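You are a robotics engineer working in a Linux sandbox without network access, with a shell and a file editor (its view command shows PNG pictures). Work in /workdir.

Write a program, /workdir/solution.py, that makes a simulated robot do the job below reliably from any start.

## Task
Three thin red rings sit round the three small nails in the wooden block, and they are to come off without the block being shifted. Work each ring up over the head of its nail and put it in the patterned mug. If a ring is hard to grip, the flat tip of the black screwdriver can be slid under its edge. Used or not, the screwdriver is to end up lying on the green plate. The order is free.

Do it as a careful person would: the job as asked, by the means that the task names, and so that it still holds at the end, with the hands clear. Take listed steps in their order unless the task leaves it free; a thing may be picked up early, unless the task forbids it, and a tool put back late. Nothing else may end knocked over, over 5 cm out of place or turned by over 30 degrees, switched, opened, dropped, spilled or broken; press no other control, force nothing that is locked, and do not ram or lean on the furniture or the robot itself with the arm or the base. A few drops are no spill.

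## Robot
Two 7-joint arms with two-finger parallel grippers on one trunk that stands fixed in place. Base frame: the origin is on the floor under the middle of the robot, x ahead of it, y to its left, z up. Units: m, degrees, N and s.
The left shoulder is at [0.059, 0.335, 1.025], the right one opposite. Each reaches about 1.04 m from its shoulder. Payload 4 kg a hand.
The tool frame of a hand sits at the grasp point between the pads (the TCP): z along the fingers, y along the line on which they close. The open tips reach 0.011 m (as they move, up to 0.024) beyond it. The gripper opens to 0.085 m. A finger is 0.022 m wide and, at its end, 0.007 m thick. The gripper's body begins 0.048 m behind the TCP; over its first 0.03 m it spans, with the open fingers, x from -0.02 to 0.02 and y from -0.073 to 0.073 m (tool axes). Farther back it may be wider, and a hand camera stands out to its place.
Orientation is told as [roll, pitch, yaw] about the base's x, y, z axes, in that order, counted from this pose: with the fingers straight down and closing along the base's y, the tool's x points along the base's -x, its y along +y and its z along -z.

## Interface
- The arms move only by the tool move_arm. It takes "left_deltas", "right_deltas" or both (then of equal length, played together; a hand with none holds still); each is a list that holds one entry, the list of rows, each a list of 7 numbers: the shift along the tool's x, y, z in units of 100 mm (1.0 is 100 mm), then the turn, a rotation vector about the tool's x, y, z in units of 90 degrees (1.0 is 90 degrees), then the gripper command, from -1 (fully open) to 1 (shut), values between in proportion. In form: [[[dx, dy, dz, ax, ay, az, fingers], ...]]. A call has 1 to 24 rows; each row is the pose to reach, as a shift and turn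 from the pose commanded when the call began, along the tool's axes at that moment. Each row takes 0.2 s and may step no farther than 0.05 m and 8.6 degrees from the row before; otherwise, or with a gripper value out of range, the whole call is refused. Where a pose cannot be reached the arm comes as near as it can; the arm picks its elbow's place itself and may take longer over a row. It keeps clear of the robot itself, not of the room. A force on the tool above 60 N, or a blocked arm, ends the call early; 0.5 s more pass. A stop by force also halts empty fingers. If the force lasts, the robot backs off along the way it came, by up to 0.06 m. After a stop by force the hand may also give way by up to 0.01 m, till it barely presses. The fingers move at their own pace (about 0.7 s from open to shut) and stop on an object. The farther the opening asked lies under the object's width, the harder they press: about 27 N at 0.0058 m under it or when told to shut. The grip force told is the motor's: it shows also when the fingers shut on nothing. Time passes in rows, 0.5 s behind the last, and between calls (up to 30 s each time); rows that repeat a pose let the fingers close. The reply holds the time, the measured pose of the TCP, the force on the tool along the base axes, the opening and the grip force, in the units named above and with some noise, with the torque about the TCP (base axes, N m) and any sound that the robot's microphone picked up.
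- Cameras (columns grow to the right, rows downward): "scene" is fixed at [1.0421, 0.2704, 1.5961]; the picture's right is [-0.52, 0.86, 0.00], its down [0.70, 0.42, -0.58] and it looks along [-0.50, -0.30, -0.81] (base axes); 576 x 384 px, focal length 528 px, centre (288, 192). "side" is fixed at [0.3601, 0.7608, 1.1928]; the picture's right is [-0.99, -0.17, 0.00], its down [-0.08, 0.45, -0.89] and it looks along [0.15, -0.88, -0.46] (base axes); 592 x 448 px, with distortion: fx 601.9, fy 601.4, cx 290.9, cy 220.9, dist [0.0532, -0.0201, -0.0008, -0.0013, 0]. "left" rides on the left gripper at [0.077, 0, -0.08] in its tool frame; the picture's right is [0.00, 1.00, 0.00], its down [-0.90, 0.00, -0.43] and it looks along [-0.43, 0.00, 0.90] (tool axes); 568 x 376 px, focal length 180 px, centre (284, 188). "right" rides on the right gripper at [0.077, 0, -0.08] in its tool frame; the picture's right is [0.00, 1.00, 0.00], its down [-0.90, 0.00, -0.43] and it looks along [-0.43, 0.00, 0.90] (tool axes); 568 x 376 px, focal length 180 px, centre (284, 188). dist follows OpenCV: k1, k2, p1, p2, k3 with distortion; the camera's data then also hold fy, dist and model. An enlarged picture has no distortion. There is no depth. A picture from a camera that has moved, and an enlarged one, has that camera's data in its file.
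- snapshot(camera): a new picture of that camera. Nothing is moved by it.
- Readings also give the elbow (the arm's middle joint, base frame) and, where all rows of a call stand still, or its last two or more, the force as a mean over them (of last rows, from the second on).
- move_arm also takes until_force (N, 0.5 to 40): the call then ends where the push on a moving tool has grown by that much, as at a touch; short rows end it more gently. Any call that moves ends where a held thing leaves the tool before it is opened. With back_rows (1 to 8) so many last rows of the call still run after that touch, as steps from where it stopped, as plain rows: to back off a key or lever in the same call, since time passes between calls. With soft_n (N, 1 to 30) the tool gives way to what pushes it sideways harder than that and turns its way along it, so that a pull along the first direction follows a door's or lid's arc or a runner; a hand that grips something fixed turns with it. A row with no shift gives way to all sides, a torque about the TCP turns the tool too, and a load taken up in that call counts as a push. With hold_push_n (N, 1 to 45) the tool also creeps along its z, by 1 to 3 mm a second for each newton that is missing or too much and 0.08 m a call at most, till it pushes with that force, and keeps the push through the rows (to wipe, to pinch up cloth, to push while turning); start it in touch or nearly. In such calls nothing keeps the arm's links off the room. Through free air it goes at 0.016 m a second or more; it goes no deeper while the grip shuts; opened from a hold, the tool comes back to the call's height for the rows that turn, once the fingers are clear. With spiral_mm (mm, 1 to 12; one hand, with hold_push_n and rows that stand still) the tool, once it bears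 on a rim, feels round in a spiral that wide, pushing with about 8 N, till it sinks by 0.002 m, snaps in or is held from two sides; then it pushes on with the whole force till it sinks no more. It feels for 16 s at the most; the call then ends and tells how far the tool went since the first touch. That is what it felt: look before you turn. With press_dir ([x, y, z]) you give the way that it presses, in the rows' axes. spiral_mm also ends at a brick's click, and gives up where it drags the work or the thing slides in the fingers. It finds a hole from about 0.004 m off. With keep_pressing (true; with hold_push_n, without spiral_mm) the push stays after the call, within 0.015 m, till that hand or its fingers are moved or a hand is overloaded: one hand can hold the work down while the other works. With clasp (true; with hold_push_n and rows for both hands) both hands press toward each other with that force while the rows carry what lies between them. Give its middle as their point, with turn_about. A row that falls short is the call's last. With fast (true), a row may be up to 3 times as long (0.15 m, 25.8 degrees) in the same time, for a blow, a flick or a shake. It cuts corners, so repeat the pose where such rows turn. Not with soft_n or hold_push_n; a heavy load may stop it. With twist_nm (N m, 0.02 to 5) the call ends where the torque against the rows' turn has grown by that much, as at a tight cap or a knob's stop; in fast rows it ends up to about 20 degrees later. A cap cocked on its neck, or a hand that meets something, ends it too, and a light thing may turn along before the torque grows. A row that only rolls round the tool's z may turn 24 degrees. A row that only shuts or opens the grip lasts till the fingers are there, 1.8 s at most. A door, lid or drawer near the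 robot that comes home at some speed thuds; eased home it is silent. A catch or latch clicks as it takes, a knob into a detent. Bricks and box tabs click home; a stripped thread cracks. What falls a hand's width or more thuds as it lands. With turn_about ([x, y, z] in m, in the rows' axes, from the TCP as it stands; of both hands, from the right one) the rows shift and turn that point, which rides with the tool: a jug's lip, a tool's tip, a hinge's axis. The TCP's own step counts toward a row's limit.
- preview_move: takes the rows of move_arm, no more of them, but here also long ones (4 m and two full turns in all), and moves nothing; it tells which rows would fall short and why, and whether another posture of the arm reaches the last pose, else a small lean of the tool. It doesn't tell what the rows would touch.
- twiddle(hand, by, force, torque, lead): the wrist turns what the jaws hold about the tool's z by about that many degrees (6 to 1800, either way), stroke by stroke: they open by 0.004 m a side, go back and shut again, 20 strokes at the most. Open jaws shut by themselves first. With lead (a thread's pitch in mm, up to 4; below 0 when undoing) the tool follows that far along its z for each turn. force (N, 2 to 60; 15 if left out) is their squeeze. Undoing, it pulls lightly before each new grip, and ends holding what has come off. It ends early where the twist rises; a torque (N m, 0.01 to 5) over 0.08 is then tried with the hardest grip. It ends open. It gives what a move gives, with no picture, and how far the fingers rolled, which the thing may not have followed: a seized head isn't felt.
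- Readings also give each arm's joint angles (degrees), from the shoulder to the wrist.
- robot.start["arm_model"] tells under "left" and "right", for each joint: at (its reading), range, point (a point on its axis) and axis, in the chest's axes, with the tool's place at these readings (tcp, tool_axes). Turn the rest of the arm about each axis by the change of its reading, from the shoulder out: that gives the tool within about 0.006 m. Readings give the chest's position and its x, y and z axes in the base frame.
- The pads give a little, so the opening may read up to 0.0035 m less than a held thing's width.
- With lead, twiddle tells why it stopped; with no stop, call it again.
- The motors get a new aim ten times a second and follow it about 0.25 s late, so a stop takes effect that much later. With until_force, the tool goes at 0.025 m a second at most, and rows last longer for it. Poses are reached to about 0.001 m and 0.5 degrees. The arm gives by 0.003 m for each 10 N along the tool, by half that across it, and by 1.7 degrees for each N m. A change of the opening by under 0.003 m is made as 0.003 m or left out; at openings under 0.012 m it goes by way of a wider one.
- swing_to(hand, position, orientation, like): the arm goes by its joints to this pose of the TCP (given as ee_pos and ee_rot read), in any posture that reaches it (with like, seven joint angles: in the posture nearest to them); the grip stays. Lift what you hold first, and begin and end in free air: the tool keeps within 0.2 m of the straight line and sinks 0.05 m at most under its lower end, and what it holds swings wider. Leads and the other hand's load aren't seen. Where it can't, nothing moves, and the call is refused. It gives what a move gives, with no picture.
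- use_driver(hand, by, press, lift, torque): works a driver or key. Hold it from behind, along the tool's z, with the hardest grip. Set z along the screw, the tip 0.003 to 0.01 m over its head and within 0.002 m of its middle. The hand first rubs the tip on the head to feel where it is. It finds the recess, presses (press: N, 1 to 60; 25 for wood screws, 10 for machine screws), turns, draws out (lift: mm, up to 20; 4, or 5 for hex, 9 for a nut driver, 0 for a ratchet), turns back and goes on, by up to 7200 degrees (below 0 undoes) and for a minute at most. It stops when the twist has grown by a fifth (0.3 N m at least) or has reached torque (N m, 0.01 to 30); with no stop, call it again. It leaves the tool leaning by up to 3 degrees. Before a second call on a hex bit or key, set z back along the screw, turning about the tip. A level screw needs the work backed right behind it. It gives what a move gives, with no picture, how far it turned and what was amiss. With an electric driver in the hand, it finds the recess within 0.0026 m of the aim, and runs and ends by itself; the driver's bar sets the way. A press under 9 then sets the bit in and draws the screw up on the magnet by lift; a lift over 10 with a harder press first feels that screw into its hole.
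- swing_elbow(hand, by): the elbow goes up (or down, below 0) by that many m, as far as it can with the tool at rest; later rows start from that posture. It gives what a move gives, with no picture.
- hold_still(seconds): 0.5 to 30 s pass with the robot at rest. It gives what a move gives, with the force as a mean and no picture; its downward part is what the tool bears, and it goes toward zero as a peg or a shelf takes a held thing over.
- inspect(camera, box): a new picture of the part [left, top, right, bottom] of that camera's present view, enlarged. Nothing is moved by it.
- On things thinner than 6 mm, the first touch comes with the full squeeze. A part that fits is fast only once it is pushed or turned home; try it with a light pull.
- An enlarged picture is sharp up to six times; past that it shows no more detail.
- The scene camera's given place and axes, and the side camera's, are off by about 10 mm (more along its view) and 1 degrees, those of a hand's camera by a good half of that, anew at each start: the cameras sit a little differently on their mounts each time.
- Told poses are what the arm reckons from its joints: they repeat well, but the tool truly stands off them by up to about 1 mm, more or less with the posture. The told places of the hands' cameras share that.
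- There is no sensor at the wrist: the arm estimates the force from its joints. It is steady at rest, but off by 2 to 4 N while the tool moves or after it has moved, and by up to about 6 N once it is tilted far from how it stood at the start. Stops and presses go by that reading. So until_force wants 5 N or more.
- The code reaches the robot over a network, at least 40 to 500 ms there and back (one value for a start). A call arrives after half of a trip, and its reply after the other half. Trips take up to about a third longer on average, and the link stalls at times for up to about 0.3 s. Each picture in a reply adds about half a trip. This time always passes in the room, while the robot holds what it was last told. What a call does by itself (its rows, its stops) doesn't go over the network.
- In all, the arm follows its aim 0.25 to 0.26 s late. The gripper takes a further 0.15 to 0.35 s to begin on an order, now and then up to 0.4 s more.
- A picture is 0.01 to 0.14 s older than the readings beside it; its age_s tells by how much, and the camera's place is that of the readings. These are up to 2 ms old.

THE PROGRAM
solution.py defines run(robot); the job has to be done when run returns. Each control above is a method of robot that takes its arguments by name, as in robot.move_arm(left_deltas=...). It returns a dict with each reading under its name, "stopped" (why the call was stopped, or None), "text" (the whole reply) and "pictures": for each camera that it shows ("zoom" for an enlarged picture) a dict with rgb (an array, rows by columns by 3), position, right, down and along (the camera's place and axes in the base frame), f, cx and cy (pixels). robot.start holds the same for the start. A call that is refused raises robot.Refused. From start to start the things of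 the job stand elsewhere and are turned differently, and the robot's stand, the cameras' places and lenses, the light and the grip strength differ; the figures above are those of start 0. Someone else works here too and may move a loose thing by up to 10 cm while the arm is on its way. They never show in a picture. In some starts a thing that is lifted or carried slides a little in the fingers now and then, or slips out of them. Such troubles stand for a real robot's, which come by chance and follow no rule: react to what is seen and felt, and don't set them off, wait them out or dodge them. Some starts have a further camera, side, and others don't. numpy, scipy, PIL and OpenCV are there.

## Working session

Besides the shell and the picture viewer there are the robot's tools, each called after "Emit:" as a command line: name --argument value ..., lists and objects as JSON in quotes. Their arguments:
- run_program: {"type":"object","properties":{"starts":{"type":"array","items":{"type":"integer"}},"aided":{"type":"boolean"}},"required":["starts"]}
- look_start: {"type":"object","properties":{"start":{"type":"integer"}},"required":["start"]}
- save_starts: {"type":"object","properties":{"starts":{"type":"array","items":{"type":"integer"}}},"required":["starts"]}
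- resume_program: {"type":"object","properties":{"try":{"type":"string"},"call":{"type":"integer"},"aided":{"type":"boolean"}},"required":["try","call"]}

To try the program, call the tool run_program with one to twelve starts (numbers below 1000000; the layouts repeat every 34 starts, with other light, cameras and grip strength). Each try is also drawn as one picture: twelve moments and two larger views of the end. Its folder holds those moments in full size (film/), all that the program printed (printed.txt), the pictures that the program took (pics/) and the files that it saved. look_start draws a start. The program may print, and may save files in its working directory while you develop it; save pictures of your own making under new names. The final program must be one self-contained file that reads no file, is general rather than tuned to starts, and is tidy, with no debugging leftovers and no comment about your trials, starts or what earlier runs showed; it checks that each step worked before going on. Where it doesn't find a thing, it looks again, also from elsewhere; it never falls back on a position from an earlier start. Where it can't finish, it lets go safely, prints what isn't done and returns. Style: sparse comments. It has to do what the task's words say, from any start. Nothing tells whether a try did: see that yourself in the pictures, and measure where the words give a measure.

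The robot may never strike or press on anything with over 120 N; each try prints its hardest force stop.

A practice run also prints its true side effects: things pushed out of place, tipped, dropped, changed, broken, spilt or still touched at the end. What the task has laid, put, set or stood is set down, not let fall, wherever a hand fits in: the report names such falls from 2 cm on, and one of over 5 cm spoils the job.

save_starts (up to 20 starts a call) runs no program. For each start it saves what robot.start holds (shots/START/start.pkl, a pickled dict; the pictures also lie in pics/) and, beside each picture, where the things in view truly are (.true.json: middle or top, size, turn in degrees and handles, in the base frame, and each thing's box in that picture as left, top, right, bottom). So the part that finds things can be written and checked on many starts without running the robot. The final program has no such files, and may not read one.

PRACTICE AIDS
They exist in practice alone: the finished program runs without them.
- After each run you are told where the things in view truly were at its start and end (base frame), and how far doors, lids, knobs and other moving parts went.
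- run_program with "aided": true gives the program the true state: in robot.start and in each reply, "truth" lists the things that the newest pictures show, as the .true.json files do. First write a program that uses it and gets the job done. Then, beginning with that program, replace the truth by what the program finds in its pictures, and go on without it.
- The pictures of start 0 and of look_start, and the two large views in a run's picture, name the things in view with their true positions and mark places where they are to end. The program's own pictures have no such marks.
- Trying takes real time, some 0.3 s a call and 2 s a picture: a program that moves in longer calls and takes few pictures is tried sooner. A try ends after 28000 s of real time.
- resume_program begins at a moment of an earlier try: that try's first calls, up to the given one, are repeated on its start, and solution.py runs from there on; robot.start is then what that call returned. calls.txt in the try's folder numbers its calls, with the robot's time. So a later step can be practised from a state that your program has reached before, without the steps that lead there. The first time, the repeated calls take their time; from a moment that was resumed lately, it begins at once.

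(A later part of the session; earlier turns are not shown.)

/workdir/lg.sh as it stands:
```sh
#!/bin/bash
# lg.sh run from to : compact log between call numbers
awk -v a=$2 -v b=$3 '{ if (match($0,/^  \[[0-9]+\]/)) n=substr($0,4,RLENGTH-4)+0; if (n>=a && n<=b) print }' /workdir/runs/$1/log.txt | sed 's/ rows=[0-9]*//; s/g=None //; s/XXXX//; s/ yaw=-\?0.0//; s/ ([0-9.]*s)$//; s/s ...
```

```bash
cd /workdir && cat t19.py; cat t20.py | head -60; ./lg.sh 023_start72 170 345 170
```

```text
import pickle,sys
exec(''.join(open(f'src/{n}.py').read() for n in 'a_head b_vision c_arm d_bench e_job'.split()))
class R:
    Refused=RuntimeError
    def __init__(s,n): s.start=pickle.load(open(f'shots/{n}/start.pkl','rb'))
    def preview_move(s,**k): return {"text":"every row is in reach"}
    def snapshot(s,camera): return {"pictures":s.start["pictures"]}
if __name__=="__main__":
  for n in sys.argv[1:]:
    job=Job(R(n)); job.take_stock(); b=job.bench
    print(n,{k.name:np.round(v.p,3) for k,v in b.places.items()}, b.table, [a.shoulder for a in job.arms])
    arm=job.arms[1]
    b.set_block(np.array([[0.359, -0.2703, 0.7495], [0.359, -0.3504, 0.7495], [0.3591, -0.4304, 0.7495]]))
    b.places[DRIVER]=Fit(np.array([0.2523,-0.3085,0.6745]),-102.5)
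    (grip, level), fingers = b.frame(DRIVER), hand_points(DRIVER_OPEN)
    rows=[]
    for flip, roll, pitch in product((0, 180), range(-30, 31, 3), range(-50, 51, 5)):
        R_ = level @ turn(flip, 0, roll) @ turn(0, pitch) @ DOWN
        pose = backed_to(Pose(grip, R_), grip[2] - HANDLE_R + 0.0035 - (fingers @ R_[2]).min())
        depth = tip_reach(2 * HANDLE_R) - norm(pose.p - grip)
        hov=backed_to(pose,b.cruise)
        gap=b.clearance(placed(fingers,pose),DRIVER)
        if depth>0.001 and gap>0.002: rows.append((round(norm(arm.wrist(hov)),3),round(norm(arm.wrist(pose)),3),flip,roll,pitch,round(depth,4),round(gap,4),round(arm.roll_at(pose)), np.round(arm.wrist(hov),3)))
    for r in sorted(rows,key=lambda r:-r[0])[:12]: print(r)
from fv import *
import glob,time
def val(view,end,way):
    grid = Grid(view, view.black, end, 0, 0.025, 0.001)
    beyond = np.array([x * way + y * np.cross(UP, way) for x in np.linspace(0.011, 0.021, 6) for y in (-0.006, 0.006)])
    return grid.contrast(-beyond, beyond, 1.0).item()
for f in sorted(glob.glob('runs/02[2-9]*/grip.pkl')):
  for e in pickle.load(open(f,'rb')):
    v=view_of(e); near,yaw=e['near'],e['yaw']
    ax=turn(yaw)[:,0]; sg=np.sign(ax@e['pose'][1][:,0])
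    end=near+ax*HANDLE_PROFILE[0][0 if sg<0 else -1]
    print(f[5:18],int(sg),handle_ends_at(v,end,sg*ax),' '.join('%5.2f'%val(v,end+d*sg*ax,sg*ax) for d in (-0.04,-0.03,-0.02,-0.01,-0.005,0,0.005,0.01,0.02,0.03,0.04)))
  [170] preview 'right hand would fall short: row 3, 4, 5, 6, 7, 8, 9, 10, 11, 12, 13, 14, 15, 16 (row 3: joint 4 at its end (1 is at the shoulder); short by 0.018 m and 
Setback: the right arm has no clear way.
recover []
set_down []
  [171] t=181.8 r g=5 p=[0.246, -0.2166, 0.6837] r=[0.1, -9.8, -103.5] F=[1.3, -1.4, 0.6] w=0.0337 f=27.4 j7=-1.9 STOP  12 : touch
  [172] t=182.8 r g=5 p=[0.246, -0.2165, 0.6831] r=[0.1, -9.8, -103.5] F=[1.1, -0.9, 1.2] w=0.0331 f=28.0 j7=-1.9 STOP  2 : touch
  [173] t=184.4 r p=[0.2454, -0.2172, 0.6831] r=[0.1, -9.8, -103.5] F=[1.5, -0.4, 1.8] w=0.0412 f=0.1 j7=-1.8
  [174] t=186.6 r p=[0.2454, -0.2173, 0.8247] r=[0.2, -9.7, -103.5] F=[3.0, -1.3, 0.6] w=0.0412 f=0.0 j7=12.9
search_rings []
  vantage: [ 0.3177 -0.3667  0.9269] stance [-160.    0.    0.]
  [176] t=189.5 r p=[0.3176, -0.3674, 0.9264] r=[-0.2, -0.2, -160.1] F=[2.3, -1.5, 0.9] w=0.0412 f=0.1 j7=28.3
  [177] find_block s=0.02 -> [ 0.3598 -0.3515  0.7459] yaw=89.6 gr=-0.7 sup=1.00 ERR [-0.2 -1.5]
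  [178] find_mug s=0.02 -> None
  [179] find_mug s=0.13 -> None
  [181] find_ring s=0.015 -> [ 0.3594 -0.4294  0.7477] gr=-0.2 sup=0.88 ERR [-0.6 -1.4]
  [182] find_ring s=0.015 -> [ 0.3599 -0.3506  0.7477] gr=-0.2 sup=1.00 ERR [-0.1 -1.6]
  [183] find_ring s=0.015 -> [ 0.3605 -0.2713  0.7477] gr=-0.3 sup=1.00 ERR [ 0.5 -1.3]
pick_ring []
  [184] t=192.1 r p=[0.3177, -0.3671, 0.9263] r=[-0.1, -0.3, -160.0] F=[1.9, -1.5, 0.9] w=0.036 f=0.0 j7=28.0
  ring_plan: [ 0.3594 -0.4294  0.777 ] stance [-170.    0.    0.]
  [186] t=193.8 r p=[0.3594, -0.4292, 0.8237] r=[0.1, 0.1, -170.1] F=[1.8, -0.2, 1.0] w=0.0364 f=0.2 j7=29.8
  [187] find_ring s=0.015 -> [ 0.36   -0.4291  0.7477] gr=-0.2 sup=0.85 ERR [ 0.  -1.1]
  ring_plan: [ 0.36   -0.4291  0.777 ] stance [-170.    0.    0.]
  [189] t=194.9 r p=[0.3599, -0.4291, 0.8123] r=[-0.1, -0.1, -170.0] F=[1.2, -0.6, 1.4] w=0.0364 f=0.0 j7=30.1
  [190] t=197.1 r g=8 p=[0.36, -0.4287, 0.7775] r=[-0.1, -0.1, -170.0] F=[1.1, 0.1, 0.6] w=0.036 f=0.0 j7=30.3
  [191] t=200.0 r g=5 p=[0.3603, -0.4286, 0.7697] r=[0.2, 0.2, -170.0] F=[1.0, -0.3, 1.5] w=0.0364 f=0.1 j7=30.1 STOP  12 : touch
  [192] t=200.8 r p=[0.3605, -0.4287, 0.7707] r=[0.3, 0.2, -170.0] F=[1.3, 0.0, -0.7] w=0.0364 f=0.0 j7=30.1
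  [193] t=202.4 r p=[0.3606, -0.4287, 0.7709] r=[0.3, 0.2, -170.1] F=[1.7, -0.2, -0.3] w=0.0245 f=13.6 j7=30.0
  [194] find_ring s=0.005 -> [ 0.3611 -0.4296  0.749 ] gr=-0.3 sup=0.78 ERR [ 1.1 -1.6]
  [194] find_nail_head s=0.008 -> [ 0.3611 -0.431   0.7694]
  [195] t=204.2 r p=[0.3604, -0.4301, 0.7775] r=[0.3, 0.3, -170.1] F=[1.9, -0.2, 0.0] w=0.0245 f=13.4 j7=30.2
  [196] t=207.1 r g=6 p=[0.3611, -0.4308, 0.805] r=[0.3, 0.3, -170.1] F=[2.0, -1.9, -0.5] w=0.0193 f=0.1 j7=29.9 STOP  10 : the held thing left the tool
Setback: the right arm stopped:  10 : the held thing left the tool; the commanded pose is now the measured one.
recover []
  [197] t=208.7 r p=[0.3611, -0.4308, 0.805] r=[0.3, 0.3, -170.1] F=[1.7, -1.7, -0.8] w=0.0272 f=0.1 j7=29.9
  [198] t=209.4 r p=[0.3606, -0.4306, 0.824] r=[0.3, 0.3, -170.0] F=[1.7, -1.7, 0.8] w=0.0272 f=0.0 j7=29.8
search_rings []
  vantage: [ 0.3177 -0.3667  0.9269] stance [-160.    0.    0.]
  [200] t=211.1 r p=[0.3183, -0.3667, 0.9273] r=[0.2, 0.0, -159.9] F=[1.3, -0.2, 1.1] w=0.0272 f=0.1 j7=27.9
  [201] find_block s=0.02 -> [ 0.36   -0.3512  0.7459] yaw=89.6 gr=-0.7 sup=1.00 ERR [-0.  -1.2]
  [202] find_mug s=0.02 -> None
  [203] find_mug s=0.13 -> None
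  [205] find_ring s=0.015 -> None
  [205] find_cocked_ring s=0.015 -> [ 0.3592 -0.4319  0.7477] yaw=-171.3 gr=0.0 sup=0.00 ERR [-0.8 -1.9]
  [206] find_ring s=0.015 -> [ 0.3601 -0.3505  0.7477] gr=-0.2 sup=1.00 ERR [ 0.1 -1.5]
  [207] find_ring s=0.015 -> [ 0.3607 -0.2712  0.7477] gr=-0.3 sup=1.00 ERR [ 0.7 -1.2]
pick_ring []
  [208] t=213.8 r p=[0.3182, -0.367, 0.9267] r=[0.0, -0.2, -159.9] F=[1.1, -0.6, 1.3] w=0.036 f=0.2 j7=28.0
  ring_plan: [ 0.3592 -0.4319  0.777 ] stance [-91.   0.   0.]
  [210] t=216.5 r p=[0.3593, -0.4319, 0.8244] r=[0.1, 0.1, -91.5] F=[1.9, -0.8, 1.0] w=0.036 f=0.1 j7=97.7
  [211] find_ring s=0.015 -> None
  [211] find_cocked_ring s=0.015 -> [ 0.36   -0.4323  0.7477] yaw=-169.8 gr=0.0 sup=0.00 ERR [ 0.  -2.3]
  ring_plan: [ 0.36   -0.4323  0.777 ] stance [-90.   0.   0.]
  [213] t=217.5 r p=[0.3598, -0.4322, 0.812] r=[0.0, 0.1, -90.0] F=[1.3, -0.1, 1.1] w=0.036 f=0.3 j7=98.1
  [214] t=219.4 r g=8 p=[0.3601, -0.4322, 0.777] r=[0.0, 0.1, -89.5] F=[1.9, 0.2, 0.4] w=0.036 f=0.0 j7=96.3
  [215] t=222.1 r g=5 p=[0.3607, -0.4323, 0.7697] r=[0.0, 0.1, -89.5] F=[1.3, 0.4, 0.3] w=0.036 f=0.1 j7=95.8 STOP  10 : touch
  [216] t=222.8 r p=[0.3606, -0.4325, 0.7708] r=[0.0, 0.1, -89.5] F=[1.2, 0.1, -0.8] w=0.036 f=0.0 j7=95.9
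  [217] t=224.9 r p=[0.3607, -0.4325, 0.7709] r=[0.1, 0.1, -90.0] F=[1.0, 0.4, -0.4] w=0.0245 f=10.3 j7=95.6
  [218] t=226.5 r p=[0.3603, -0.4321, 0.7774] r=[0.1, 0.1, -90.0] F=[0.6, -0.3, -0.5] w=0.0245 f=11.0 j7=95.8
  [219] t=227.6 r g=6 p=[0.3602, -0.4322, 0.7795] r=[0.1, 0.1, -90.0] F=[1.1, -1.0, -2.0] w=0.0245 f=10.5 j7=95.8 STOP  3 : touch
  [220] t=228.8 r g=8 p=[0.3611, -0.4329, 0.7714] r=[0.1, 0.1, -90.0] F=[1.1, -0.3, 2.6] w=0.0245 f=10.7 j7=95.5
  [221] t=230.8 r p=[0.361, -0.4328, 0.7713] r=[0.0, 0.1, -90.0] F=[1.2, -0.4, 0.7] w=0.0364 f=0.0 j7=95.4
Setback: the ring caught on the nail's head.
recover []
  [222] t=231.9 r p=[0.361, -0.4328, 0.7713] r=[0.1, 0.1, -90.0] F=[1.3, -0.3, 0.9] w=0.0364 f=0.0 j7=95.4
  [223] t=233.1 r p=[0.361, -0.4324, 0.8246] r=[0.2, 0.1, -90.0] F=[1.4, -1.1, 0.2] w=0.0364 f=0.0 j7=97.9
search_rings []
  vantage: [ 0.3678 -0.3957  0.9269] stance [-80.   0.   0.]
  [225] t=234.6 r p=[0.368, -0.3948, 0.9258] r=[0.0, -0.3, -79.6] F=[1.5, -0.6, 1.0] w=0.0364 f=0.1 j7=106.1
  [226] find_block s=0.02 -> [ 0.3593 -0.3503  0.7459] yaw=89.6 gr=-0.3 sup=0.82 ERR [-0.7 -0.3]
  [227] find_mug s=0.02 -> [ 0.6993 -0.4903  0.7379] gr=0.0 sup=0.71 ERR [-0.7 -3.8]
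  [229] find_ring s=0.015 -> None
  [229] find_cocked_ring s=0.015 -> [ 0.3596 -0.433   0.7477] yaw=-171.0 gr=0.0 sup=0.00 ERR [-0.4 -3. ]
  [230] find_ring s=0.015 -> [ 0.36   -0.3506  0.7477] gr=-0.2 sup=1.00 ERR [ 0.  -1.6]
  [231] find_ring s=0.015 -> [ 0.3606 -0.2715  0.7477] gr=-0.3 sup=1.00 ERR [ 0.6 -1.5]
pick_ring []
  [232] t=236.7 r p=[0.3678, -0.395, 0.9253] r=[-0.1, -0.1, -79.7] F=[1.8, -0.4, 0.5] w=0.0364 f=0.0 j7=106.2
  ring_plan: [ 0.3596 -0.433   0.777 ] stance [-91.   0.   0.]
  [234] t=238.1 r p=[0.3591, -0.4328, 0.8244] r=[-0.2, -0.3, -90.8] F=[1.0, -0.4, 0.7] w=0.0364 f=0.1 j7=96.0
  [235] find_ring s=0.015 -> None
  [235] find_cocked_ring s=0.015 -> [ 0.36   -0.4336  0.7477] yaw=-171.2 gr=0.0 sup=0.00 ERR [ 0.  -3.6]
  ring_plan: [ 0.36   -0.4336  0.777 ] stance [-91.   0.   0.]
  [237] t=239.1 r p=[0.36, -0.4342, 0.8118] r=[0.1, 0.2, -91.3] F=[1.3, -1.7, 1.3] w=0.0364 f=0.1 j7=95.8
  [238] t=241.1 r g=8 p=[0.3604, -0.434, 0.7768] r=[0.1, 0.2, -91.3] F=[3.1, -0.1, 1.2] w=0.0364 f=0.1 j7=93.3
  [239] t=243.6 r g=5 p=[0.3607, -0.4339, 0.77] r=[-0.1, -0.2, -91.3] F=[3.0, -0.2, 1.7] w=0.0364 f=0.0 j7=92.4 STOP  10 : touch
  [240] t=244.4 r p=[0.3608, -0.434, 0.7709] r=[-0.1, -0.2, -91.3] F=[3.2, -0.3, 0.7] w=0.0364 f=0.1 j7=92.4
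  [241] t=246.0 r p=[0.3606, -0.4337, 0.7709] r=[-0.1, -0.2, -91.3] F=[3.8, -0.7, 1.2] w=0.0248 f=11.2 j7=92.3
  [242] t=247.5 r p=[0.3604, -0.4337, 0.7776] r=[-0.1, -0.2, -91.4] F=[4.3, -0.8, 0.2] w=0.0248 f=10.4 j7=92.6
  [243] t=248.8 r g=6 p=[0.3603, -0.4342, 0.7798] r=[0.0, -0.3, -91.3] F=[3.0, -1.8, -1.8] w=0.0248 f=9.9 j7=92.7 STOP  3 : touch
  [244] t=250.0 r g=8 p=[0.3607, -0.4332, 0.7712] r=[-0.1, -0.2, -91.3] F=[2.6, -1.4, 1.2] w=0.0248 f=10.6 j7=92.1
  [245] t=251.6 r p=[0.3607, -0.4332, 0.7711] r=[-0.1, -0.2, -91.3] F=[2.4, -1.1, 0.9] w=0.0364 f=0.0 j7=92.1
Setback: the ring caught on the nail's head.
recover []
  [246] t=252.7 r p=[0.3607, -0.4332, 0.7711] r=[-0.1, -0.2, -91.3] F=[2.3, -1.1, 1.1] w=0.0364 f=0.1 j7=92.1
  [247] t=253.9 r p=[0.3602, -0.4333, 0.8243] r=[0.0, -0.3, -91.3] F=[2.4, -1.4, -0.3] w=0.0364 f=0.2 j7=95.0
search_rings []
  vantage: [ 0.3678 -0.3957  0.9269] stance [-80.   0.   0.]
  [249] t=255.3 r p=[0.3688, -0.3956, 0.927] r=[0.0, 0.3, -80.2] F=[2.1, -0.9, 0.1] w=0.0364 f=0.1 j7=105.9
  [250] find_block s=0.02 -> [ 0.3596 -0.3507  0.7459] yaw=89.7 gr=-0.4 sup=0.88 ERR [-0.4 -0.7]
  [251] find_mug s=0.02 -> [ 0.6993 -0.4903  0.7379] gr=0.0 sup=0.71 ERR [-0.7 -3.8]
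  [253] find_ring s=0.015 -> None
  [253] find_cocked_ring s=0.015 -> [ 0.36   -0.4333  0.7477] yaw=-173.6 gr=0.0 sup=0.00 ERR [-0.  -3.3]
  [254] find_ring s=0.015 -> [ 0.36   -0.351   0.7477] gr=-0.2 sup=1.00 ERR [ 0. -2.]
  [255] find_ring s=0.015 -> [ 0.3606 -0.2719  0.7477] gr=-0.3 sup=1.00 ERR [ 0.6 -1.9]
pick_ring []
  [256] t=257.4 r p=[0.3687, -0.3957, 0.9266] r=[-0.1, 0.4, -80.2] F=[2.2, -1.2, 0.4] w=0.0364 f=0.1 j7=106.0
  ring_plan: [ 0.36   -0.4333  0.777 ] stance [-84.   0.   0.]
  [258] t=258.6 r p=[0.3596, -0.4336, 0.824] r=[0.0, 0.1, -83.3] F=[2.1, -0.8, 1.1] w=0.0364 f=0.1 j7=101.8
  [259] find_ring s=0.015 -> None
  [259] find_cocked_ring s=0.015 -> [ 0.3609 -0.4331  0.7477] yaw=-173.9 gr=0.0 sup=0.00 ERR [ 0.9 -3.1]
  ring_plan: [ 0.3609 -0.4331  0.777 ] stance [-84.   0.   0.]
  [261] t=259.6 r p=[0.3606, -0.4331, 0.8123] r=[0.0, 0.0, -83.8] F=[1.9, -0.5, 1.6] w=0.0364 f=0.1 j7=100.1
  [262] t=261.8 r g=8 p=[0.3618, -0.4338, 0.7759] r=[0.0, 0.0, -83.8] F=[2.2, 0.0, 1.6] w=0.0364 f=0.2 j7=97.4
  [263] t=264.4 r g=5 p=[0.3612, -0.4329, 0.7695] r=[0.1, 0.0, -83.8] F=[2.3, -0.2, 1.0] w=0.0364 f=0.0 j7=96.7 STOP  10 : touch
  [264] t=265.1 r p=[0.3611, -0.4329, 0.7709] r=[0.1, 0.0, -83.8] F=[1.8, -0.1, 0.5] w=0.0364 f=0.0 j7=96.8
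  [265] t=267.2 r p=[0.3613, -0.4329, 0.771] r=[0.1, 0.0, -84.3] F=[1.8, -0.2, 0.5] w=0.0248 f=11.0 j7=96.5
  [266] t=268.8 r p=[0.361, -0.4335, 0.7775] r=[0.1, 0.0, -84.3] F=[2.0, -0.3, -0.6] w=0.0248 f=10.5 j7=96.9
  [267] t=270.1 r g=6 p=[0.3608, -0.4337, 0.7796] r=[0.1, 0.0, -84.3] F=[2.7, -1.8, -4.5] w=0.0248 f=10.9 j7=96.9 STOP  4 : touch
  [268] t=271.3 r g=8 p=[0.3617, -0.4325, 0.7721] r=[0.1, -0.1, -84.3] F=[2.5, -1.7, 2.1] w=0.0248 f=10.9 j7=96.2
  [269] t=272.9 r p=[0.3618, -0.4325, 0.7718] r=[0.0, 0.0, -84.3] F=[2.6, -0.6, 1.9] w=0.0364 f=0.0 j7=96.3
Setback: the ring caught on the nail's head.
recover []
  [270] t=274.1 r p=[0.3618, -0.4325, 0.7718] r=[0.0, 0.0, -84.3] F=[2.6, -0.7, 1.9] w=0.0364 f=0.0 j7=96.3
  [271] t=275.2 r p=[0.3617, -0.4318, 0.8243] r=[0.1, -0.1, -84.3] F=[1.4, -1.1, -0.1] w=0.0364 f=0.0 j7=99.6
search_rings []
  vantage: [ 0.3678 -0.3957  0.9269] stance [-80.   0.   0.]
  [273] t=276.9 r p=[0.368, -0.396, 0.9271] r=[0.2, 0.0, -79.9] F=[0.7, -1.5, 0.1] w=0.0364 f=0.1 j7=105.4
  [274] find_block s=0.02 -> [ 0.3599 -0.351   0.7459] yaw=89.7 gr=-0.3 sup=0.82 ERR [-0.1  0. ]
  [275] find_mug s=0.02 -> [ 0.6998 -0.4903  0.7379] gr=0.0 sup=0.71 ERR [-0.2 -3.8]
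  [277] find_ring s=0.015 -> None
  [277] find_cocked_ring s=0.015 -> [ 0.36   -0.4332  0.7477] yaw=-174.2 gr=0.0 sup=0.00 ERR [ 0.  -3.2]
  [278] find_ring s=0.015 -> [ 0.3603 -0.3512  0.7477] gr=-0.2 sup=1.00 ERR [ 0.3 -2.2]
  [279] find_ring s=0.015 -> [ 0.3608 -0.2721  0.7477] gr=-0.3 sup=1.00 ERR [ 0.8 -2.1]
pick_ring []
  [280] t=279.0 r p=[0.3678, -0.396, 0.9268] r=[0.1, 0.0, -79.9] F=[0.9, -1.7, 0.2] w=0.0364 f=0.1 j7=105.4
  ring_plan: [ 0.36   -0.4332  0.777 ] stance [-84.   0.   0.]
  [282] t=280.3 r p=[0.3594, -0.4332, 0.8239] r=[-0.1, 0.1, -84.0] F=[0.6, -0.9, 1.7] w=0.0364 f=0.0 j7=100.0
  [283] find_ring s=0.015 -> None
  [283] find_cocked_ring s=0.015 -> [ 0.3606 -0.4327  0.7477] yaw=-174.5 gr=0.0 sup=0.00 ERR [ 0.6 -2.7]
  ring_plan: [ 0.3606 -0.4327  0.777 ] stance [-84.   0.   0.]
  [285] t=281.4 r p=[0.3602, -0.4324, 0.812] r=[0.0, 0.0, -84.4] F=[0.6, -1.4, 1.5] w=0.0364 f=0.1 j7=98.2
  [286] t=283.4 r g=8 p=[0.3616, -0.4333, 0.7767] r=[0.0, 0.0, -84.4] F=[2.2, -0.1, 0.1] w=0.0364 f=0.0 j7=95.3
  [287] t=285.9 r g=5 p=[0.3609, -0.4333, 0.7696] r=[0.0, -0.1, -84.4] F=[1.6, 0.4, 0.5] w=0.0364 f=0.0 j7=94.8 STOP  9 : touch
  [288] t=286.6 r p=[0.3606, -0.4333, 0.7705] r=[0.0, -0.1, -84.4] F=[1.7, 0.7, -0.2] w=0.0364 f=0.1 j7=94.8
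  [289] t=289.6 r p=[0.3607, -0.4333, 0.7706] r=[0.0, -0.1, -84.9] F=[1.9, 0.5, -0.1] w=0.0245 f=11.0 j7=94.5
  [290] t=291.2 r p=[0.3609, -0.4331, 0.7778] r=[0.1, -0.1, -84.9] F=[2.2, 0.7, -0.4] w=0.0245 f=11.0 j7=94.9
  [291] t=292.4 r g=6 p=[0.3609, -0.4336, 0.7788] r=[0.1, -0.1, -85.0] F=[2.0, -1.0, -2.6] w=0.0245 f=11.1 j7=94.9 STOP  3 : touch
  [292] t=293.6 r g=8 p=[0.3608, -0.4333, 0.7717] r=[0.0, -0.1, -84.5] F=[2.0, -0.5, 1.4] w=0.0245 f=11.1 j7=94.6
  [293] t=295.2 r p=[0.3609, -0.4333, 0.7717] r=[0.0, -0.1, -84.5] F=[2.0, -0.2, 1.2] w=0.0364 f=0.1 j7=94.6
Setback: the ring caught on the nail's head.
recover []
  [294] t=296.3 r p=[0.3609, -0.4333, 0.7717] r=[0.0, -0.1, -84.5] F=[2.1, -0.2, 1.3] w=0.0364 f=0.0 j7=94.6
  [295] t=297.5 r p=[0.3607, -0.4324, 0.8237] r=[0.0, -0.1, -84.5] F=[2.7, -0.8, 0.5] w=0.0364 f=0.0 j7=98.3
search_rings []
  vantage: [ 0.3678 -0.3957  0.9269] stance [-80.   0.   0.]
  [297] t=299.0 r p=[0.3686, -0.3954, 0.9274] r=[-0.1, -0.2, -80.0] F=[0.8, -1.6, -0.1] w=0.0364 f=0.0 j7=104.2
  [298] find_block s=0.02 -> [ 0.3593 -0.3514  0.7459] yaw=89.7 gr=-0.3 sup=0.82 ERR [-0.7 -0.4]
  [299] find_mug s=0.02 -> [ 0.6993 -0.4903  0.7379] gr=0.0 sup=0.71 ERR [-0.7 -3.8]
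  [301] find_ring s=0.015 -> None
  [301] find_cocked_ring s=0.015 -> [ 0.3596 -0.4325  0.7477] yaw=-174.6 gr=0.0 sup=0.00 ERR [-0.4 -2.5]
  [302] find_ring s=0.015 -> [ 0.3598 -0.3513  0.7477] gr=-0.2 sup=1.00 ERR [-0.2 -1.3]
  [303] find_ring s=0.015 -> [ 0.3605 -0.2723  0.7477] gr=-0.3 sup=1.00 ERR [ 0.5 -1.3]
pick_ring []
  [304] t=301.1 r p=[0.3683, -0.3957, 0.9268] r=[-0.3, 0.0, -80.0] F=[1.2, -1.5, 0.0] w=0.0364 f=0.1 j7=104.3
  ring_plan: [ 0.3596 -0.4325  0.777 ] stance [-85.   0.   0.]
  [306] t=302.3 r p=[0.3598, -0.4322, 0.8241] r=[0.2, 0.0, -84.6] F=[0.6, -1.2, -0.1] w=0.0364 f=0.1 j7=98.1
  [307] find_ring s=0.015 -> None
  [307] find_cocked_ring s=0.015 -> [ 0.3602 -0.4327  0.7477] yaw=-173.9 gr=0.0 sup=0.00 ERR [ 0.2 -2.7]
  ring_plan: [ 0.3602 -0.4327  0.777 ] stance [-84.   0.   0.]
  [309] t=303.5 r p=[0.3603, -0.4327, 0.8117] r=[-0.1, 0.2, -84.1] F=[0.9, -0.9, -0.1] w=0.0364 f=0.1 j7=97.5
  [310] t=305.5 r g=8 p=[0.3597, -0.4332, 0.7773] r=[-0.1, -0.5, -84.1] F=[2.8, -2.0, 1.9] w=0.0364 f=0.1 j7=93.5
  [311] t=308.2 r g=5 p=[0.3605, -0.433, 0.7697] r=[0.2, -0.1, -84.1] F=[1.8, -0.9, 2.8] w=0.0364 f=0.1 j7=93.4 STOP  11 : touch
  [312] t=309.0 r p=[0.3606, -0.4329, 0.7706] r=[0.3, -0.1, -84.1] F=[2.4, -1.3, 1.5] w=0.0364 f=0.0 j7=93.4
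  [313] t=310.6 r p=[0.3606, -0.4329, 0.7706] r=[0.3, -0.1, -83.6] F=[2.4, -1.0, 1.1] w=0.0239 f=10.4 j7=93.7
  [314] t=312.1 r p=[0.3601, -0.4331, 0.7774] r=[0.3, -0.1, -83.6] F=[1.0, -1.4, 0.5] w=0.0239 f=11.0 j7=94.2
  [315] t=313.2 r g=6 p=[0.3601, -0.4333, 0.7794] r=[0.3, -0.1, -83.6] F=[1.3, -1.8, -1.1] w=0.0239 f=11.1 j7=94.3 STOP  3 : touch
  [316] t=314.4 r g=8 p=[0.3607, -0.4326, 0.7707] r=[0.2, -0.1, -83.6] F=[1.6, -1.0, 1.7] w=0.0239 f=10.3 j7=93.5
  [317] t=315.9 r p=[0.3607, -0.4325, 0.7707] r=[0.2, -0.1, -83.9] F=[2.0, -0.6, 0.5] w=0.0364 f=0.1 j7=93.3
Setback: the ring caught on the nail's head.
recover []
  [318] t=317.1 r p=[0.3607, -0.4325, 0.7707] r=[0.2, -0.1, -83.9] F=[2.0, -0.5, 0.5] w=0.0364 f=0.0 j7=93.3
  [319] t=318.3 r p=[0.3609, -0.4324, 0.8243] r=[0.2, -0.2, -83.9] F=[1.8, -2.6, 1.3] w=0.0364 f=0.1 j7=97.6
search_rings []
  vantage: [ 0.3678 -0.3957  0.9269] stance [-80.   0.   0.]
  [321] t=319.8 r p=[0.3679, -0.3955, 0.9264] r=[0.1, 0.2, -79.9] F=[2.8, -1.1, 0.9] w=0.0364 f=0.1 j7=104.3
  [322] find_block s=0.02 -> [ 0.3593 -0.3515  0.7459] yaw=89.6 gr=-0.3 sup=0.88 ERR [-0.7 -0.5]
  [323] find_mug s=0.02 -> [ 0.6998 -0.4903  0.7379] gr=0.0 sup=0.73 ERR [-0.2 -3.8]
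  [325] find_ring s=0.015 -> None
  [325] find_cocked_ring s=0.015 -> [ 0.3598 -0.4322  0.7477] yaw=-176.9 gr=0.0 sup=0.00 ERR [-0.2 -2.2]
  [326] find_ring s=0.015 -> [ 0.3594 -0.3516  0.7477] gr=-0.2 sup=1.00 ERR [ 0.4 -1.6]
  [327] find_ring s=0.015 -> [ 0.3602 -0.2725  0.7477] gr=-0.3 sup=1.00 ERR [ 0.2 -1.5]
pick_ring []
  [328] t=321.9 r p=[0.3677, -0.3956, 0.9261] r=[-0.1, 0.3, -79.9] F=[2.5, -1.3, 1.3] w=0.0364 f=0.0 j7=104.4
  ring_plan: [ 0.3598 -0.4322  0.777 ] stance [-87.   0.   0.]
  [330] t=323.3 r p=[0.3596, -0.433, 0.8242] r=[0.0, -0.1, -86.8] F=[2.3, -0.4, 1.4] w=0.0364 f=0.0 j7=95.0
  [331] find_ring s=0.015 -> None
  [331] find_cocked_ring s=0.015 -> [ 0.3606 -0.4316  0.7477] yaw=-176.9 gr=0.0 sup=0.00 ERR [ 0.6 -1.6]
  ring_plan: [ 0.3606 -0.4316  0.777 ] stance [-87.   0.   0.]
  [333] t=324.3 r p=[0.3612, -0.4312, 0.8123] r=[0.0, -0.1, -86.8] F=[1.9, -0.9, 1.1] w=0.0364 f=0.1 j7=93.4
  [334] t=326.4 r g=8 p=[0.36, -0.4314, 0.7766] r=[0.1, -0.1, -87.3] F=[1.3, -0.9, 1.1] w=0.0364 f=0.2 j7=89.8
  [335] t=329.1 r g=5 p=[0.3608, -0.4317, 0.7697] r=[0.1, -0.1, -87.2] F=[1.6, -0.8, 1.9] w=0.0364 f=0.1 j7=89.2 STOP  11 : touch
  [336] t=329.9 r p=[0.3608, -0.4317, 0.7707] r=[0.1, -0.1, -87.3] F=[2.0, -1.0, 1.1] w=0.0364 f=0.0 j7=89.2
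  [337] t=332.0 r p=[0.3611, -0.4317, 0.7708] r=[-0.2, 0.2, -87.3] F=[2.0, -0.2, 0.6] w=0.0248 f=13.5 j7=89.7
  [338] t=333.7 r p=[0.3609, -0.4318, 0.7774] r=[-0.3, 0.2, -87.3] F=[1.3, -0.1, 0.5] w=0.0248 f=13.3 j7=90.2
  [339] t=335.6 r g=6 p=[0.361, -0.4319, 0.789] r=[-0.2, 0.2, -87.3] F=[0.4, -0.5, 0.2] w=0.0248 f=13.5 j7=91.0 STOP  7 : touch
  [340] t=337.6 r g=8 p=[0.3611, -0.4317, 0.7712] r=[-0.2, 0.1, -87.2] F=[1.1, -0.5, 3.7] w=0.0248 f=12.8 j7=89.4
  [341] t=339.1 r p=[0.3611, -0.4316, 0.7708] r=[-0.2, 0.2, -87.2] F=[1.4, -0.3, 1.0] w=0.0356 f=0.0 j7=89.4
Setback: the ring caught on the nail's head.
recover []
  [342] t=340.3 r p=[0.3611, -0.4316, 0.7708] r=[-0.2, 0.2, -87.2] F=[1.2, -0.5, 1.0] w=0.0356 f=0.1 j7=89.4
  [343] t=341.5 r p=[0.3608, -0.432, 0.8237] r=[-0.2, 0.1, -87.2] F=[0.7, -1.4, 0.7] w=0.0356 f=0.1 j7=93.8
search_rings []
  vantage: [ 0.3678 -0.3957  0.9269] stance [-80.   0.   0.]
  [345] t=343.1 r p=[0.3678, -0.3951, 0.9272] r=[0.0, 0.0, -79.7] F=[1.3, -1.3, 0.1] w=0.0356 f=0.0 j7=103.6
```

```bash
cd /workdir && cat fv.py; ls runs | tail -20; ./lg.sh 023_start72 345 430 150 | grep -v "find_block\|find_mug"
```

```text
import sys,pickle,glob
exec(open('/workdir/src/a_head.py').read()+open('/workdir/src/b_vision.py').read())
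KEY={"find_ring":"hose washer","find_cocked_ring":"hose washer","find_mug":"mug","find_plate":"plate","find_driver":"flat screwdriver","find_block":"blocking with nails"}
def load(run):
    return pickle.load(open(f"/workdir/runs/{run}"+'/finds.pkl','rb'))
def view_of(e):
    v=View(e['picture']); v.eye,v.axes,v.hidden=e['eye'],e['axes'],e['hidden']; return v
def true_of(e,near=None):
    key=KEY.get(e['name'])
    if not e['truth'] or not key: return None
    c=[(np.array(t['centre'])+{"mug":-0.016,"flat screwdriver":-0.06}.get(key,0)*turn(t.get('yaw') or 0)[:,0],t.get('yaw')) for t in e['truth'] if t['name']==key]
    return min(c,key=lambda p:apart(p[0],e['near'] if near is None else near)) if c else None
OUT={"find_ring":circle(RING_R),"find_cocked_ring":Outline(RING_R*spokes(32)*[1,0.3,0]+UP*RING_R,0,0),"find_mug":circle(MUG_BORE),"find_plate":circle(PLATE_R,60),"find_driver":Outline(np.array([(x,s*np.interp(x,*HANDLE_PROFILE,right=0.003),0) for x in np.linspace(-0.047,0.165,30) for s in (-1,1)]),0,0),"find_block":block_outline(),"find_nail_head":circle(HEAD_R,12)}
def draw(e,out,label=''):
    v=view_of(e); im=np.ascontiguousarray(e['picture']['rgb'][:,:,::-1])
    im=np.clip(255*(im/255.)**0.75,0,255).astype(np.uint8)
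    cs=cv2.findContours(v.hidden,cv2.RETR_LIST,cv2.CHAIN_APPROX_SIMPLE)[0]; cv2.drawContours(im,cs,-1,(255,128,0),1)
    if out is not None:
        p,yaw=(np.array(out),0) if e['name']=='find_nail_head' else (out[0],out[1] or 0)
        for u in v.project(OUT[e['name']].points@turn(yaw).T+p): cv2.circle(im,tuple(int(round(a)) for a in u),1,(0,255,0),-1)
    cv2.drawMarker(im,tuple(int(a) for a in np.clip(v.project(e['near']),-1e4,1e4)),(0,255,255),cv2.MARKER_CROSS,8)
    s=min(480/im.shape[1],380/im.shape[0],1); im=cv2.resize(im,None,fx=s,fy=s,interpolation=cv2.INTER_AREA)
    c=np.zeros((380,480,3),np.uint8); c[:im.shape[0],:im.shape[1]]=im[:380,:480]
    cv2.putText(c,f"{label} {e['n']} {e['name'][5:]} {e['search']}",(3,14),0,0.5,(0,255,255),1); return c
def sheet(ims,name='/workdir/v/fv.png',n=4):
    n=min(n,len(ims))
    while len(ims)%n: ims.append(ims[0]*0)
    cv2.imwrite(name,np.vstack([np.hstack(ims[i:i+n]) for i in range(0,len(ims),n)]))
if __name__=='__main__':
    ims=[]
    for a in sys.argv[1:]:
        if not a.isdigit(): L=load(a); run=a; continue
        ims+=[draw(e,e['out'],run) for e in L if e['n']==int(a)][:2]
    sheet(ims)
020_start80
021_start106
022_start101
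022_start106
022_start62
022_start69
022_start70
022_start71
022_start73
022_start80
022_start82
022_start84
023_start106
023_start71
023_start72
023_start74
023_start75
023_start76
023_start82
023_start84
  [345] t=343.1 r p=[0.3678, -0.3951, 0.9272] r=[0.0, 0.0, -79.7] F=[1.3, -1.3, 0.1] w=0.0356 f=0.0 j7=103.6
  [349] find_ring s=0.015 -> [ 0.3601 -0.4279  0.7477] gr=-0.3 sup=0.90 ERR [ 0.1 -1.9]
  [350] find_ring s=0.015 -> [ 0.3595 -0.3518  0.7477] gr=-0.2 sup=1.00 ERR [ 0.5 -1.8]
  [351] find_ring s=0.015 -> [ 0.3603 -0.2727  0.7477] gr=-0.3 sup=1.00 ERR [ 0.3 -1.7]
pick_ring []
  [352] t=345.2 r p=[0.3677, -0.3953, 0.9269] r=[0.0, 0.1, -79.8] F=[1.2, -1.0, 0.5] w=0.0356 f=0.1 j7=103.6
  ring_plan: [ 0.3601 -0.4279  0.777 ] stance [-90.   0.   0.]
  [354] t=346.6 r p=[0.3594, -0.4277, 0.8237] r=[0.1, -0.2, -90.2] F=[1.2, -1.8, -0.6] w=0.0356 f=0.0 j7=89.7
  [355] find_ring s=0.015 -> [ 0.3604 -0.427   0.7477] gr=-0.3 sup=1.00 ERR [ 0.4 -1. ]
  ring_plan: [ 0.3604 -0.427   0.777 ] stance [-90.   0.   0.]
  [357] t=347.8 r p=[0.3608, -0.4267, 0.8124] r=[0.1, 0.2, -89.7] F=[1.4, -1.2, 0.6] w=0.0356 f=0.0 j7=89.3
  [358] t=349.9 r g=8 p=[0.3605, -0.4276, 0.7768] r=[-0.2, -0.1, -90.2] F=[1.7, -0.2, 0.9] w=0.0356 f=0.0 j7=85.2
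  [359] t=352.6 r g=5 p=[0.361, -0.4273, 0.7699] r=[-0.2, -0.1, -90.3] F=[1.1, -0.4, 2.4] w=0.0356 f=0.0 j7=84.4 STOP  10 : touch
  [360] t=353.4 r p=[0.3612, -0.4272, 0.7709] r=[-0.2, -0.2, -90.3] F=[1.9, -0.7, 0.9] w=0.0356 f=0.1 j7=84.5
  [361] t=354.9 r p=[0.3611, -0.4274, 0.7709] r=[0.1, 0.0, -90.2] F=[1.6, -0.9, 0.0] w=0.0248 f=13.9 j7=84.8
  [362] find_ring s=0.005 -> [ 0.3612 -0.4259  0.749 ] gr=-0.3 sup=0.70 ERR [0.2 0.1]
  [362] find_nail_head s=0.008 -> [ 0.3595 -0.431   0.7694]
  [363] t=356.9 r p=[0.3593, -0.4324, 0.7777] r=[0.1, 0.0, -90.2] F=[2.9, 0.4, 0.4] w=0.0248 f=13.7 j7=86.1
  [364] t=359.4 r g=6 p=[0.3598, -0.4329, 0.8046] r=[0.1, 0.0, -90.3] F=[2.1, -1.6, -0.7] w=0.0248 f=13.7 j7=88.5
drop_ring []
  [365] t=360.2 r p=[0.3596, -0.4324, 0.8245] r=[0.1, 0.0, -90.2] F=[0.6, -0.7, -0.1] w=0.0248 f=14.3 j7=90.4
  mug_plan: [ 0.6998 -0.4903  0.7759] stance [-50.   0.   0.]
  [367] t=364.8 r p=[0.7162, -0.5082, 0.8238] r=[-0.2, -0.1, -49.8] F=[1.3, -1.2, 2.1] w=0.0248 f=13.8 j7=134.9
  mug_plan: [ 0.7008 -0.4878  0.7759] stance [-50.   0.   0.]
  [370] t=367.1 r p=[0.7002, -0.4882, 0.7758] r=[0.3, 0.0, -49.9] F=[1.6, -0.6, 0.6] w=0.0248 f=13.5 j7=130.9
  [372] t=370.9 r g=5 p=[0.7009, -0.4873, 0.7326] r=[-0.2, 0.0, -50.3] F=[2.4, -0.3, 1.0] w=0.0248 f=14.2 j7=129.7
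  [374] t=372.6 r p=[0.7009, -0.4875, 0.7328] r=[-0.2, 0.0, -50.4] F=[2.3, -0.3, 0.8] w=0.0288 f=0.2 j7=129.7
  [375] t=374.0 r p=[0.7009, -0.4875, 0.7328] r=[-0.2, 0.0, -50.4] F=[2.4, -0.1, 0.8] w=0.02 f=0.2 j7=129.7
  [376] t=375.7 r p=[0.7009, -0.4881, 0.7768] r=[-0.1, -0.1, -49.9] F=[1.2, -1.1, -1.2] w=0.02 f=0.0 j7=130.8
  [377] t=376.9 r p=[0.7011, -0.4889, 0.8237] r=[0.3, 0.1, -49.9] F=[3.2, -0.6, 1.1] w=0.02 f=0.1 j7=132.0
pick_ring []
  [378] t=378.7 r p=[0.701, -0.4889, 0.8234] r=[0.2, 0.1, -49.9] F=[3.4, -0.7, 1.4] w=0.036 f=0.0 j7=132.0
  ring_plan: [ 0.3595 -0.3518  0.777 ] stance [-40.   0.   0.]
  [380] t=381.4 r p=[0.3587, -0.352, 0.8237] r=[0.0, -0.2, -39.9] F=[3.2, -1.4, 2.2] w=0.036 f=0.1 j7=113.7
  [381] find_ring s=0.015 -> [ 0.3594 -0.3509  0.7477] gr=-0.3 sup=0.88 ERR [ 0.4 -0.9]
  ring_plan: [ 0.3594 -0.3509  0.777 ] stance [-40.   0.   0.]
  [383] t=382.5 r p=[0.3593, -0.351, 0.8124] r=[0.0, 0.1, -39.9] F=[2.8, -1.4, 0.6] w=0.036 f=0.0 j7=111.8
  [384] t=384.7 r g=8 p=[0.3593, -0.3513, 0.7764] r=[0.0, 0.2, -40.0] F=[2.0, -1.4, 2.2] w=0.036 f=0.2 j7=105.7
  [385] t=387.4 r g=5 p=[0.3598, -0.3514, 0.7696] r=[0.0, 0.1, -39.9] F=[1.4, -1.9, 1.9] w=0.036 f=0.0 j7=104.6 STOP  11 : touch
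  [386] t=388.1 r p=[0.3599, -0.3513, 0.7711] r=[0.0, 0.1, -39.9] F=[1.9, -1.8, 0.6] w=0.036 f=0.0 j7=104.7
  [387] t=390.2 r p=[0.36, -0.3513, 0.7711] r=[0.0, 0.1, -39.9] F=[2.0, -1.7, 0.7] w=0.0245 f=13.1 j7=104.8
  [388] find_ring s=0.005 -> [ 0.358  -0.3506  0.749 ] gr=-0.4 sup=0.75 ERR [-1.   0.4]
  [388] find_nail_head s=0.008 -> [ 0.3593 -0.3513  0.7694]
  [389] t=392.1 r p=[0.3612, -0.3513, 0.7775] r=[0.0, 0.1, -40.0] F=[1.1, -1.4, -0.7] w=0.0245 f=0.0 j7=105.8
  [390] t=394.6 r g=6 p=[0.3615, -0.3524, 0.8053] r=[0.0, 0.1, -40.0] F=[1.7, 0.9, -0.7] w=0.0245 f=13.9 j7=110.5
drop_ring []
  [391] t=395.4 r p=[0.3609, -0.3531, 0.8237] r=[0.0, 0.1, -39.9] F=[1.4, 0.0, 0.0] w=0.0245 f=14.2 j7=113.6
  mug_plan: [ 0.7008 -0.4878  0.7759] stance [-50.   0.   0.]
  [393] t=400.3 r p=[0.717, -0.5068, 0.8243] r=[0.1, -0.5, -49.9] F=[1.2, -1.7, 1.2] w=0.0245 f=13.9 j7=134.2
  mug_plan: [ 0.7008 -0.4873  0.7759] stance [-50.   0.   0.]
  [396] t=402.9 r p=[0.7002, -0.4872, 0.7763] r=[0.0, 0.1, -49.9] F=[2.4, -1.1, 0.0] w=0.0245 f=13.6 j7=130.5
  [398] t=406.6 r g=5 p=[0.7008, -0.4873, 0.733] r=[0.0, 0.2, -50.4] F=[1.4, -0.4, 0.8] w=0.0245 f=13.8 j7=129.6
  [400] t=408.9 r p=[0.7009, -0.4874, 0.733] r=[0.0, 0.2, -50.4] F=[1.4, -0.6, 0.8] w=0.0284 f=0.1 j7=129.6
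  [401] t=410.5 r p=[0.7008, -0.4874, 0.733] r=[0.0, 0.2, -50.4] F=[1.4, -0.3, 1.1] w=0.0196 f=0.1 j7=129.6
  [402] t=412.3 r p=[0.701, -0.4869, 0.7762] r=[0.0, 0.2, -49.9] F=[1.5, -1.4, 0.7] w=0.0196 f=0.0 j7=130.7
  [403] t=413.5 r p=[0.7006, -0.4868, 0.8229] r=[0.0, 0.2, -49.8] F=[1.2, -0.7, 0.7] w=0.0196 f=0.0 j7=131.6
pick_ring []
  [404] t=415.1 r p=[0.7007, -0.4869, 0.8232] r=[0.0, 0.2, -49.9] F=[1.1, -1.2, 0.3] w=0.0364 f=0.1 j7=131.6
  ring_plan: [ 0.3603 -0.2727  0.777 ] stance [-20.   0.   0.]
  [406] t=418.3 r p=[0.3596, -0.2736, 0.824] r=[-0.1, 0.1, -19.9] F=[3.4, -1.1, 1.4] w=0.0364 f=0.0 j7=114.5
  [407] find_ring s=0.015 -> [ 0.3596 -0.2715  0.7477] gr=-0.3 sup=0.88 ERR [-0.4 -0.5]
  ring_plan: [ 0.3596 -0.2715  0.777 ] stance [-20.   0.   0.]
  [409] t=419.4 r p=[0.3602, -0.2707, 0.8113] r=[-0.2, 0.1, -19.9] F=[2.1, -0.6, 1.4] w=0.0364 f=0.0 j7=111.8
  [410] t=421.4 r g=8 p=[0.3597, -0.2718, 0.7773] r=[-0.2, 0.1, -19.9] F=[2.2, -1.8, 1.0] w=0.0364 f=0.0 j7=105.6
  [411] t=424.0 r g=5 p=[0.3597, -0.2711, 0.7695] r=[0.1, -0.1, -20.2] F=[2.2, -1.7, 1.7] w=0.0364 f=0.1 j7=103.7 STOP  10 : touch
  [412] t=424.8 r p=[0.3597, -0.2712, 0.7706] r=[0.1, -0.1, -20.2] F=[2.1, -1.6, 0.8] w=0.0364 f=0.0 j7=103.9
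  [413] t=426.4 r p=[0.3598, -0.2711, 0.7706] r=[0.1, -0.1, -20.2] F=[2.2, -1.6, 1.0] w=0.0245 f=11.1 j7=103.9
  [414] find_ring s=0.005 -> [ 0.3583 -0.2712  0.749 ] gr=-0.4 sup=0.75 ERR [-1.7 -0.2]
  [414] find_nail_head s=0.008 -> [ 0.359  -0.2712  0.7694]
  [415] t=428.1 r p=[0.3607, -0.2718, 0.7778] r=[0.1, -0.2, -20.2] F=[1.7, -1.1, 0.1] w=0.0245 f=11.3 j7=105.3
  [416] t=430.4 r g=6 p=[0.3602, -0.2711, 0.8043] r=[0.1, -0.2, -20.2] F=[1.4, -1.9, 0.4] w=0.0245 f=11.2 j7=110.0
drop_ring []
  [417] t=431.2 r p=[0.3599, -0.2709, 0.8248] r=[0.1, -0.2, -20.2] F=[2.0, -0.3, -0.6] w=0.0245 f=10.5 j7=113.4
  mug_plan: [ 0.7008 -0.4873  0.7759] stance [-50.   0.   0.]
  [419] t=436.4 r p=[0.7175, -0.5068, 0.8226] r=[0.2, 0.0, -50.0] F=[2.5, 0.1, 2.6] w=0.0245 f=11.1 j7=134.3
  mug_plan: [ 0.7003 -0.4873  0.7759] stance [-50.   0.   0.]
  [422] t=438.6 r p=[0.7019, -0.4903, 0.7831] r=[0.2, -0.1, -50.1] F=[2.8, -1.5, 1.5] w=0.0196 f=0.1 j7=130.5 STOP  5 : the held thing left the tool T
Setback: the right arm stopped:  5 : the held thing left the tool; the commanded pose is now the measured one.
recover []
  [423] t=440.2 r p=[0.7019, -0.4902, 0.7833] r=[0.2, -0.1, -50.0] F=[2.9, -1.7, 1.8] w=0.0275 f=0.1 j7=130.5
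  [424] t=441.4 r p=[0.7019, -0.4907, 0.8235] r=[0.3, -0.1, -50.0] F=[0.6, -0.7, 0.5] w=0.0275 f=0.1 j7=131.4
search_rings []
  vantage: [ 0.3945 -0.3803  0.9269] stance [-40.   0.   0.]
  [426] t=444.9 r p=[0.3948, -0.3801, 0.9273] r=[-0.2, 0.2, -40.0] F=[2.5, -0.7, 0.7] w=0.0275 f=0.0 j7=131.1
```

```bash
cd /workdir && python fv.py 023_start72 205 211 235 331 && ls runs/023_start72 runs/023_start72/pics | head -80
```

```text
runs/023_start72:
calls.txt
film
film.png
finds.pkl
grip.pkl
log.txt
pics
printed.txt
solution.py

runs/023_start72/pics:
000_left.json
000_left.png
000_right.json
000_right.png
000_scene.json
000_scene.png
000_side.json
000_side.png
001_left.json
001_left.png
002_right.json
002_right.png
003_scene.json
003_scene.png
009_zoom.json
009_zoom.png
010_zoom.json
010_zoom.png
014_zoom.json
014_zoom.png
017_zoom.json
017_zoom.png
021_zoom.json
021_zoom.png
024_zoom.json
024_zoom.png
025_zoom.json
025_zoom.png
027_zoom.json
027_zoom.png
028_zoom.json
028_zoom.png
029_zoom.json
029_zoom.png
034_zoom.json
034_zoom.png
035_zoom.json
035_zoom.png
038_zoom.json
038_zoom.png
039_zoom.json
039_zoom.png
050_zoom.json
050_zoom.png
051_zoom.json
051_zoom.png
052_zoom.json
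052_zoom.png
054_zoom.json
054_zoom.png
055_zoom.json
055_zoom.png
056_zoom.json
056_zoom.png
061_zoom.json
061_zoom.png
062_zoom.json
062_zoom.png
063_zoom.json
063_zoom.png
071_right.json
071_right.png
203_zoom.json
203_zoom.png
204_zoom.json
204_zoom.png
205_zoom.json
205_zoom.png
```

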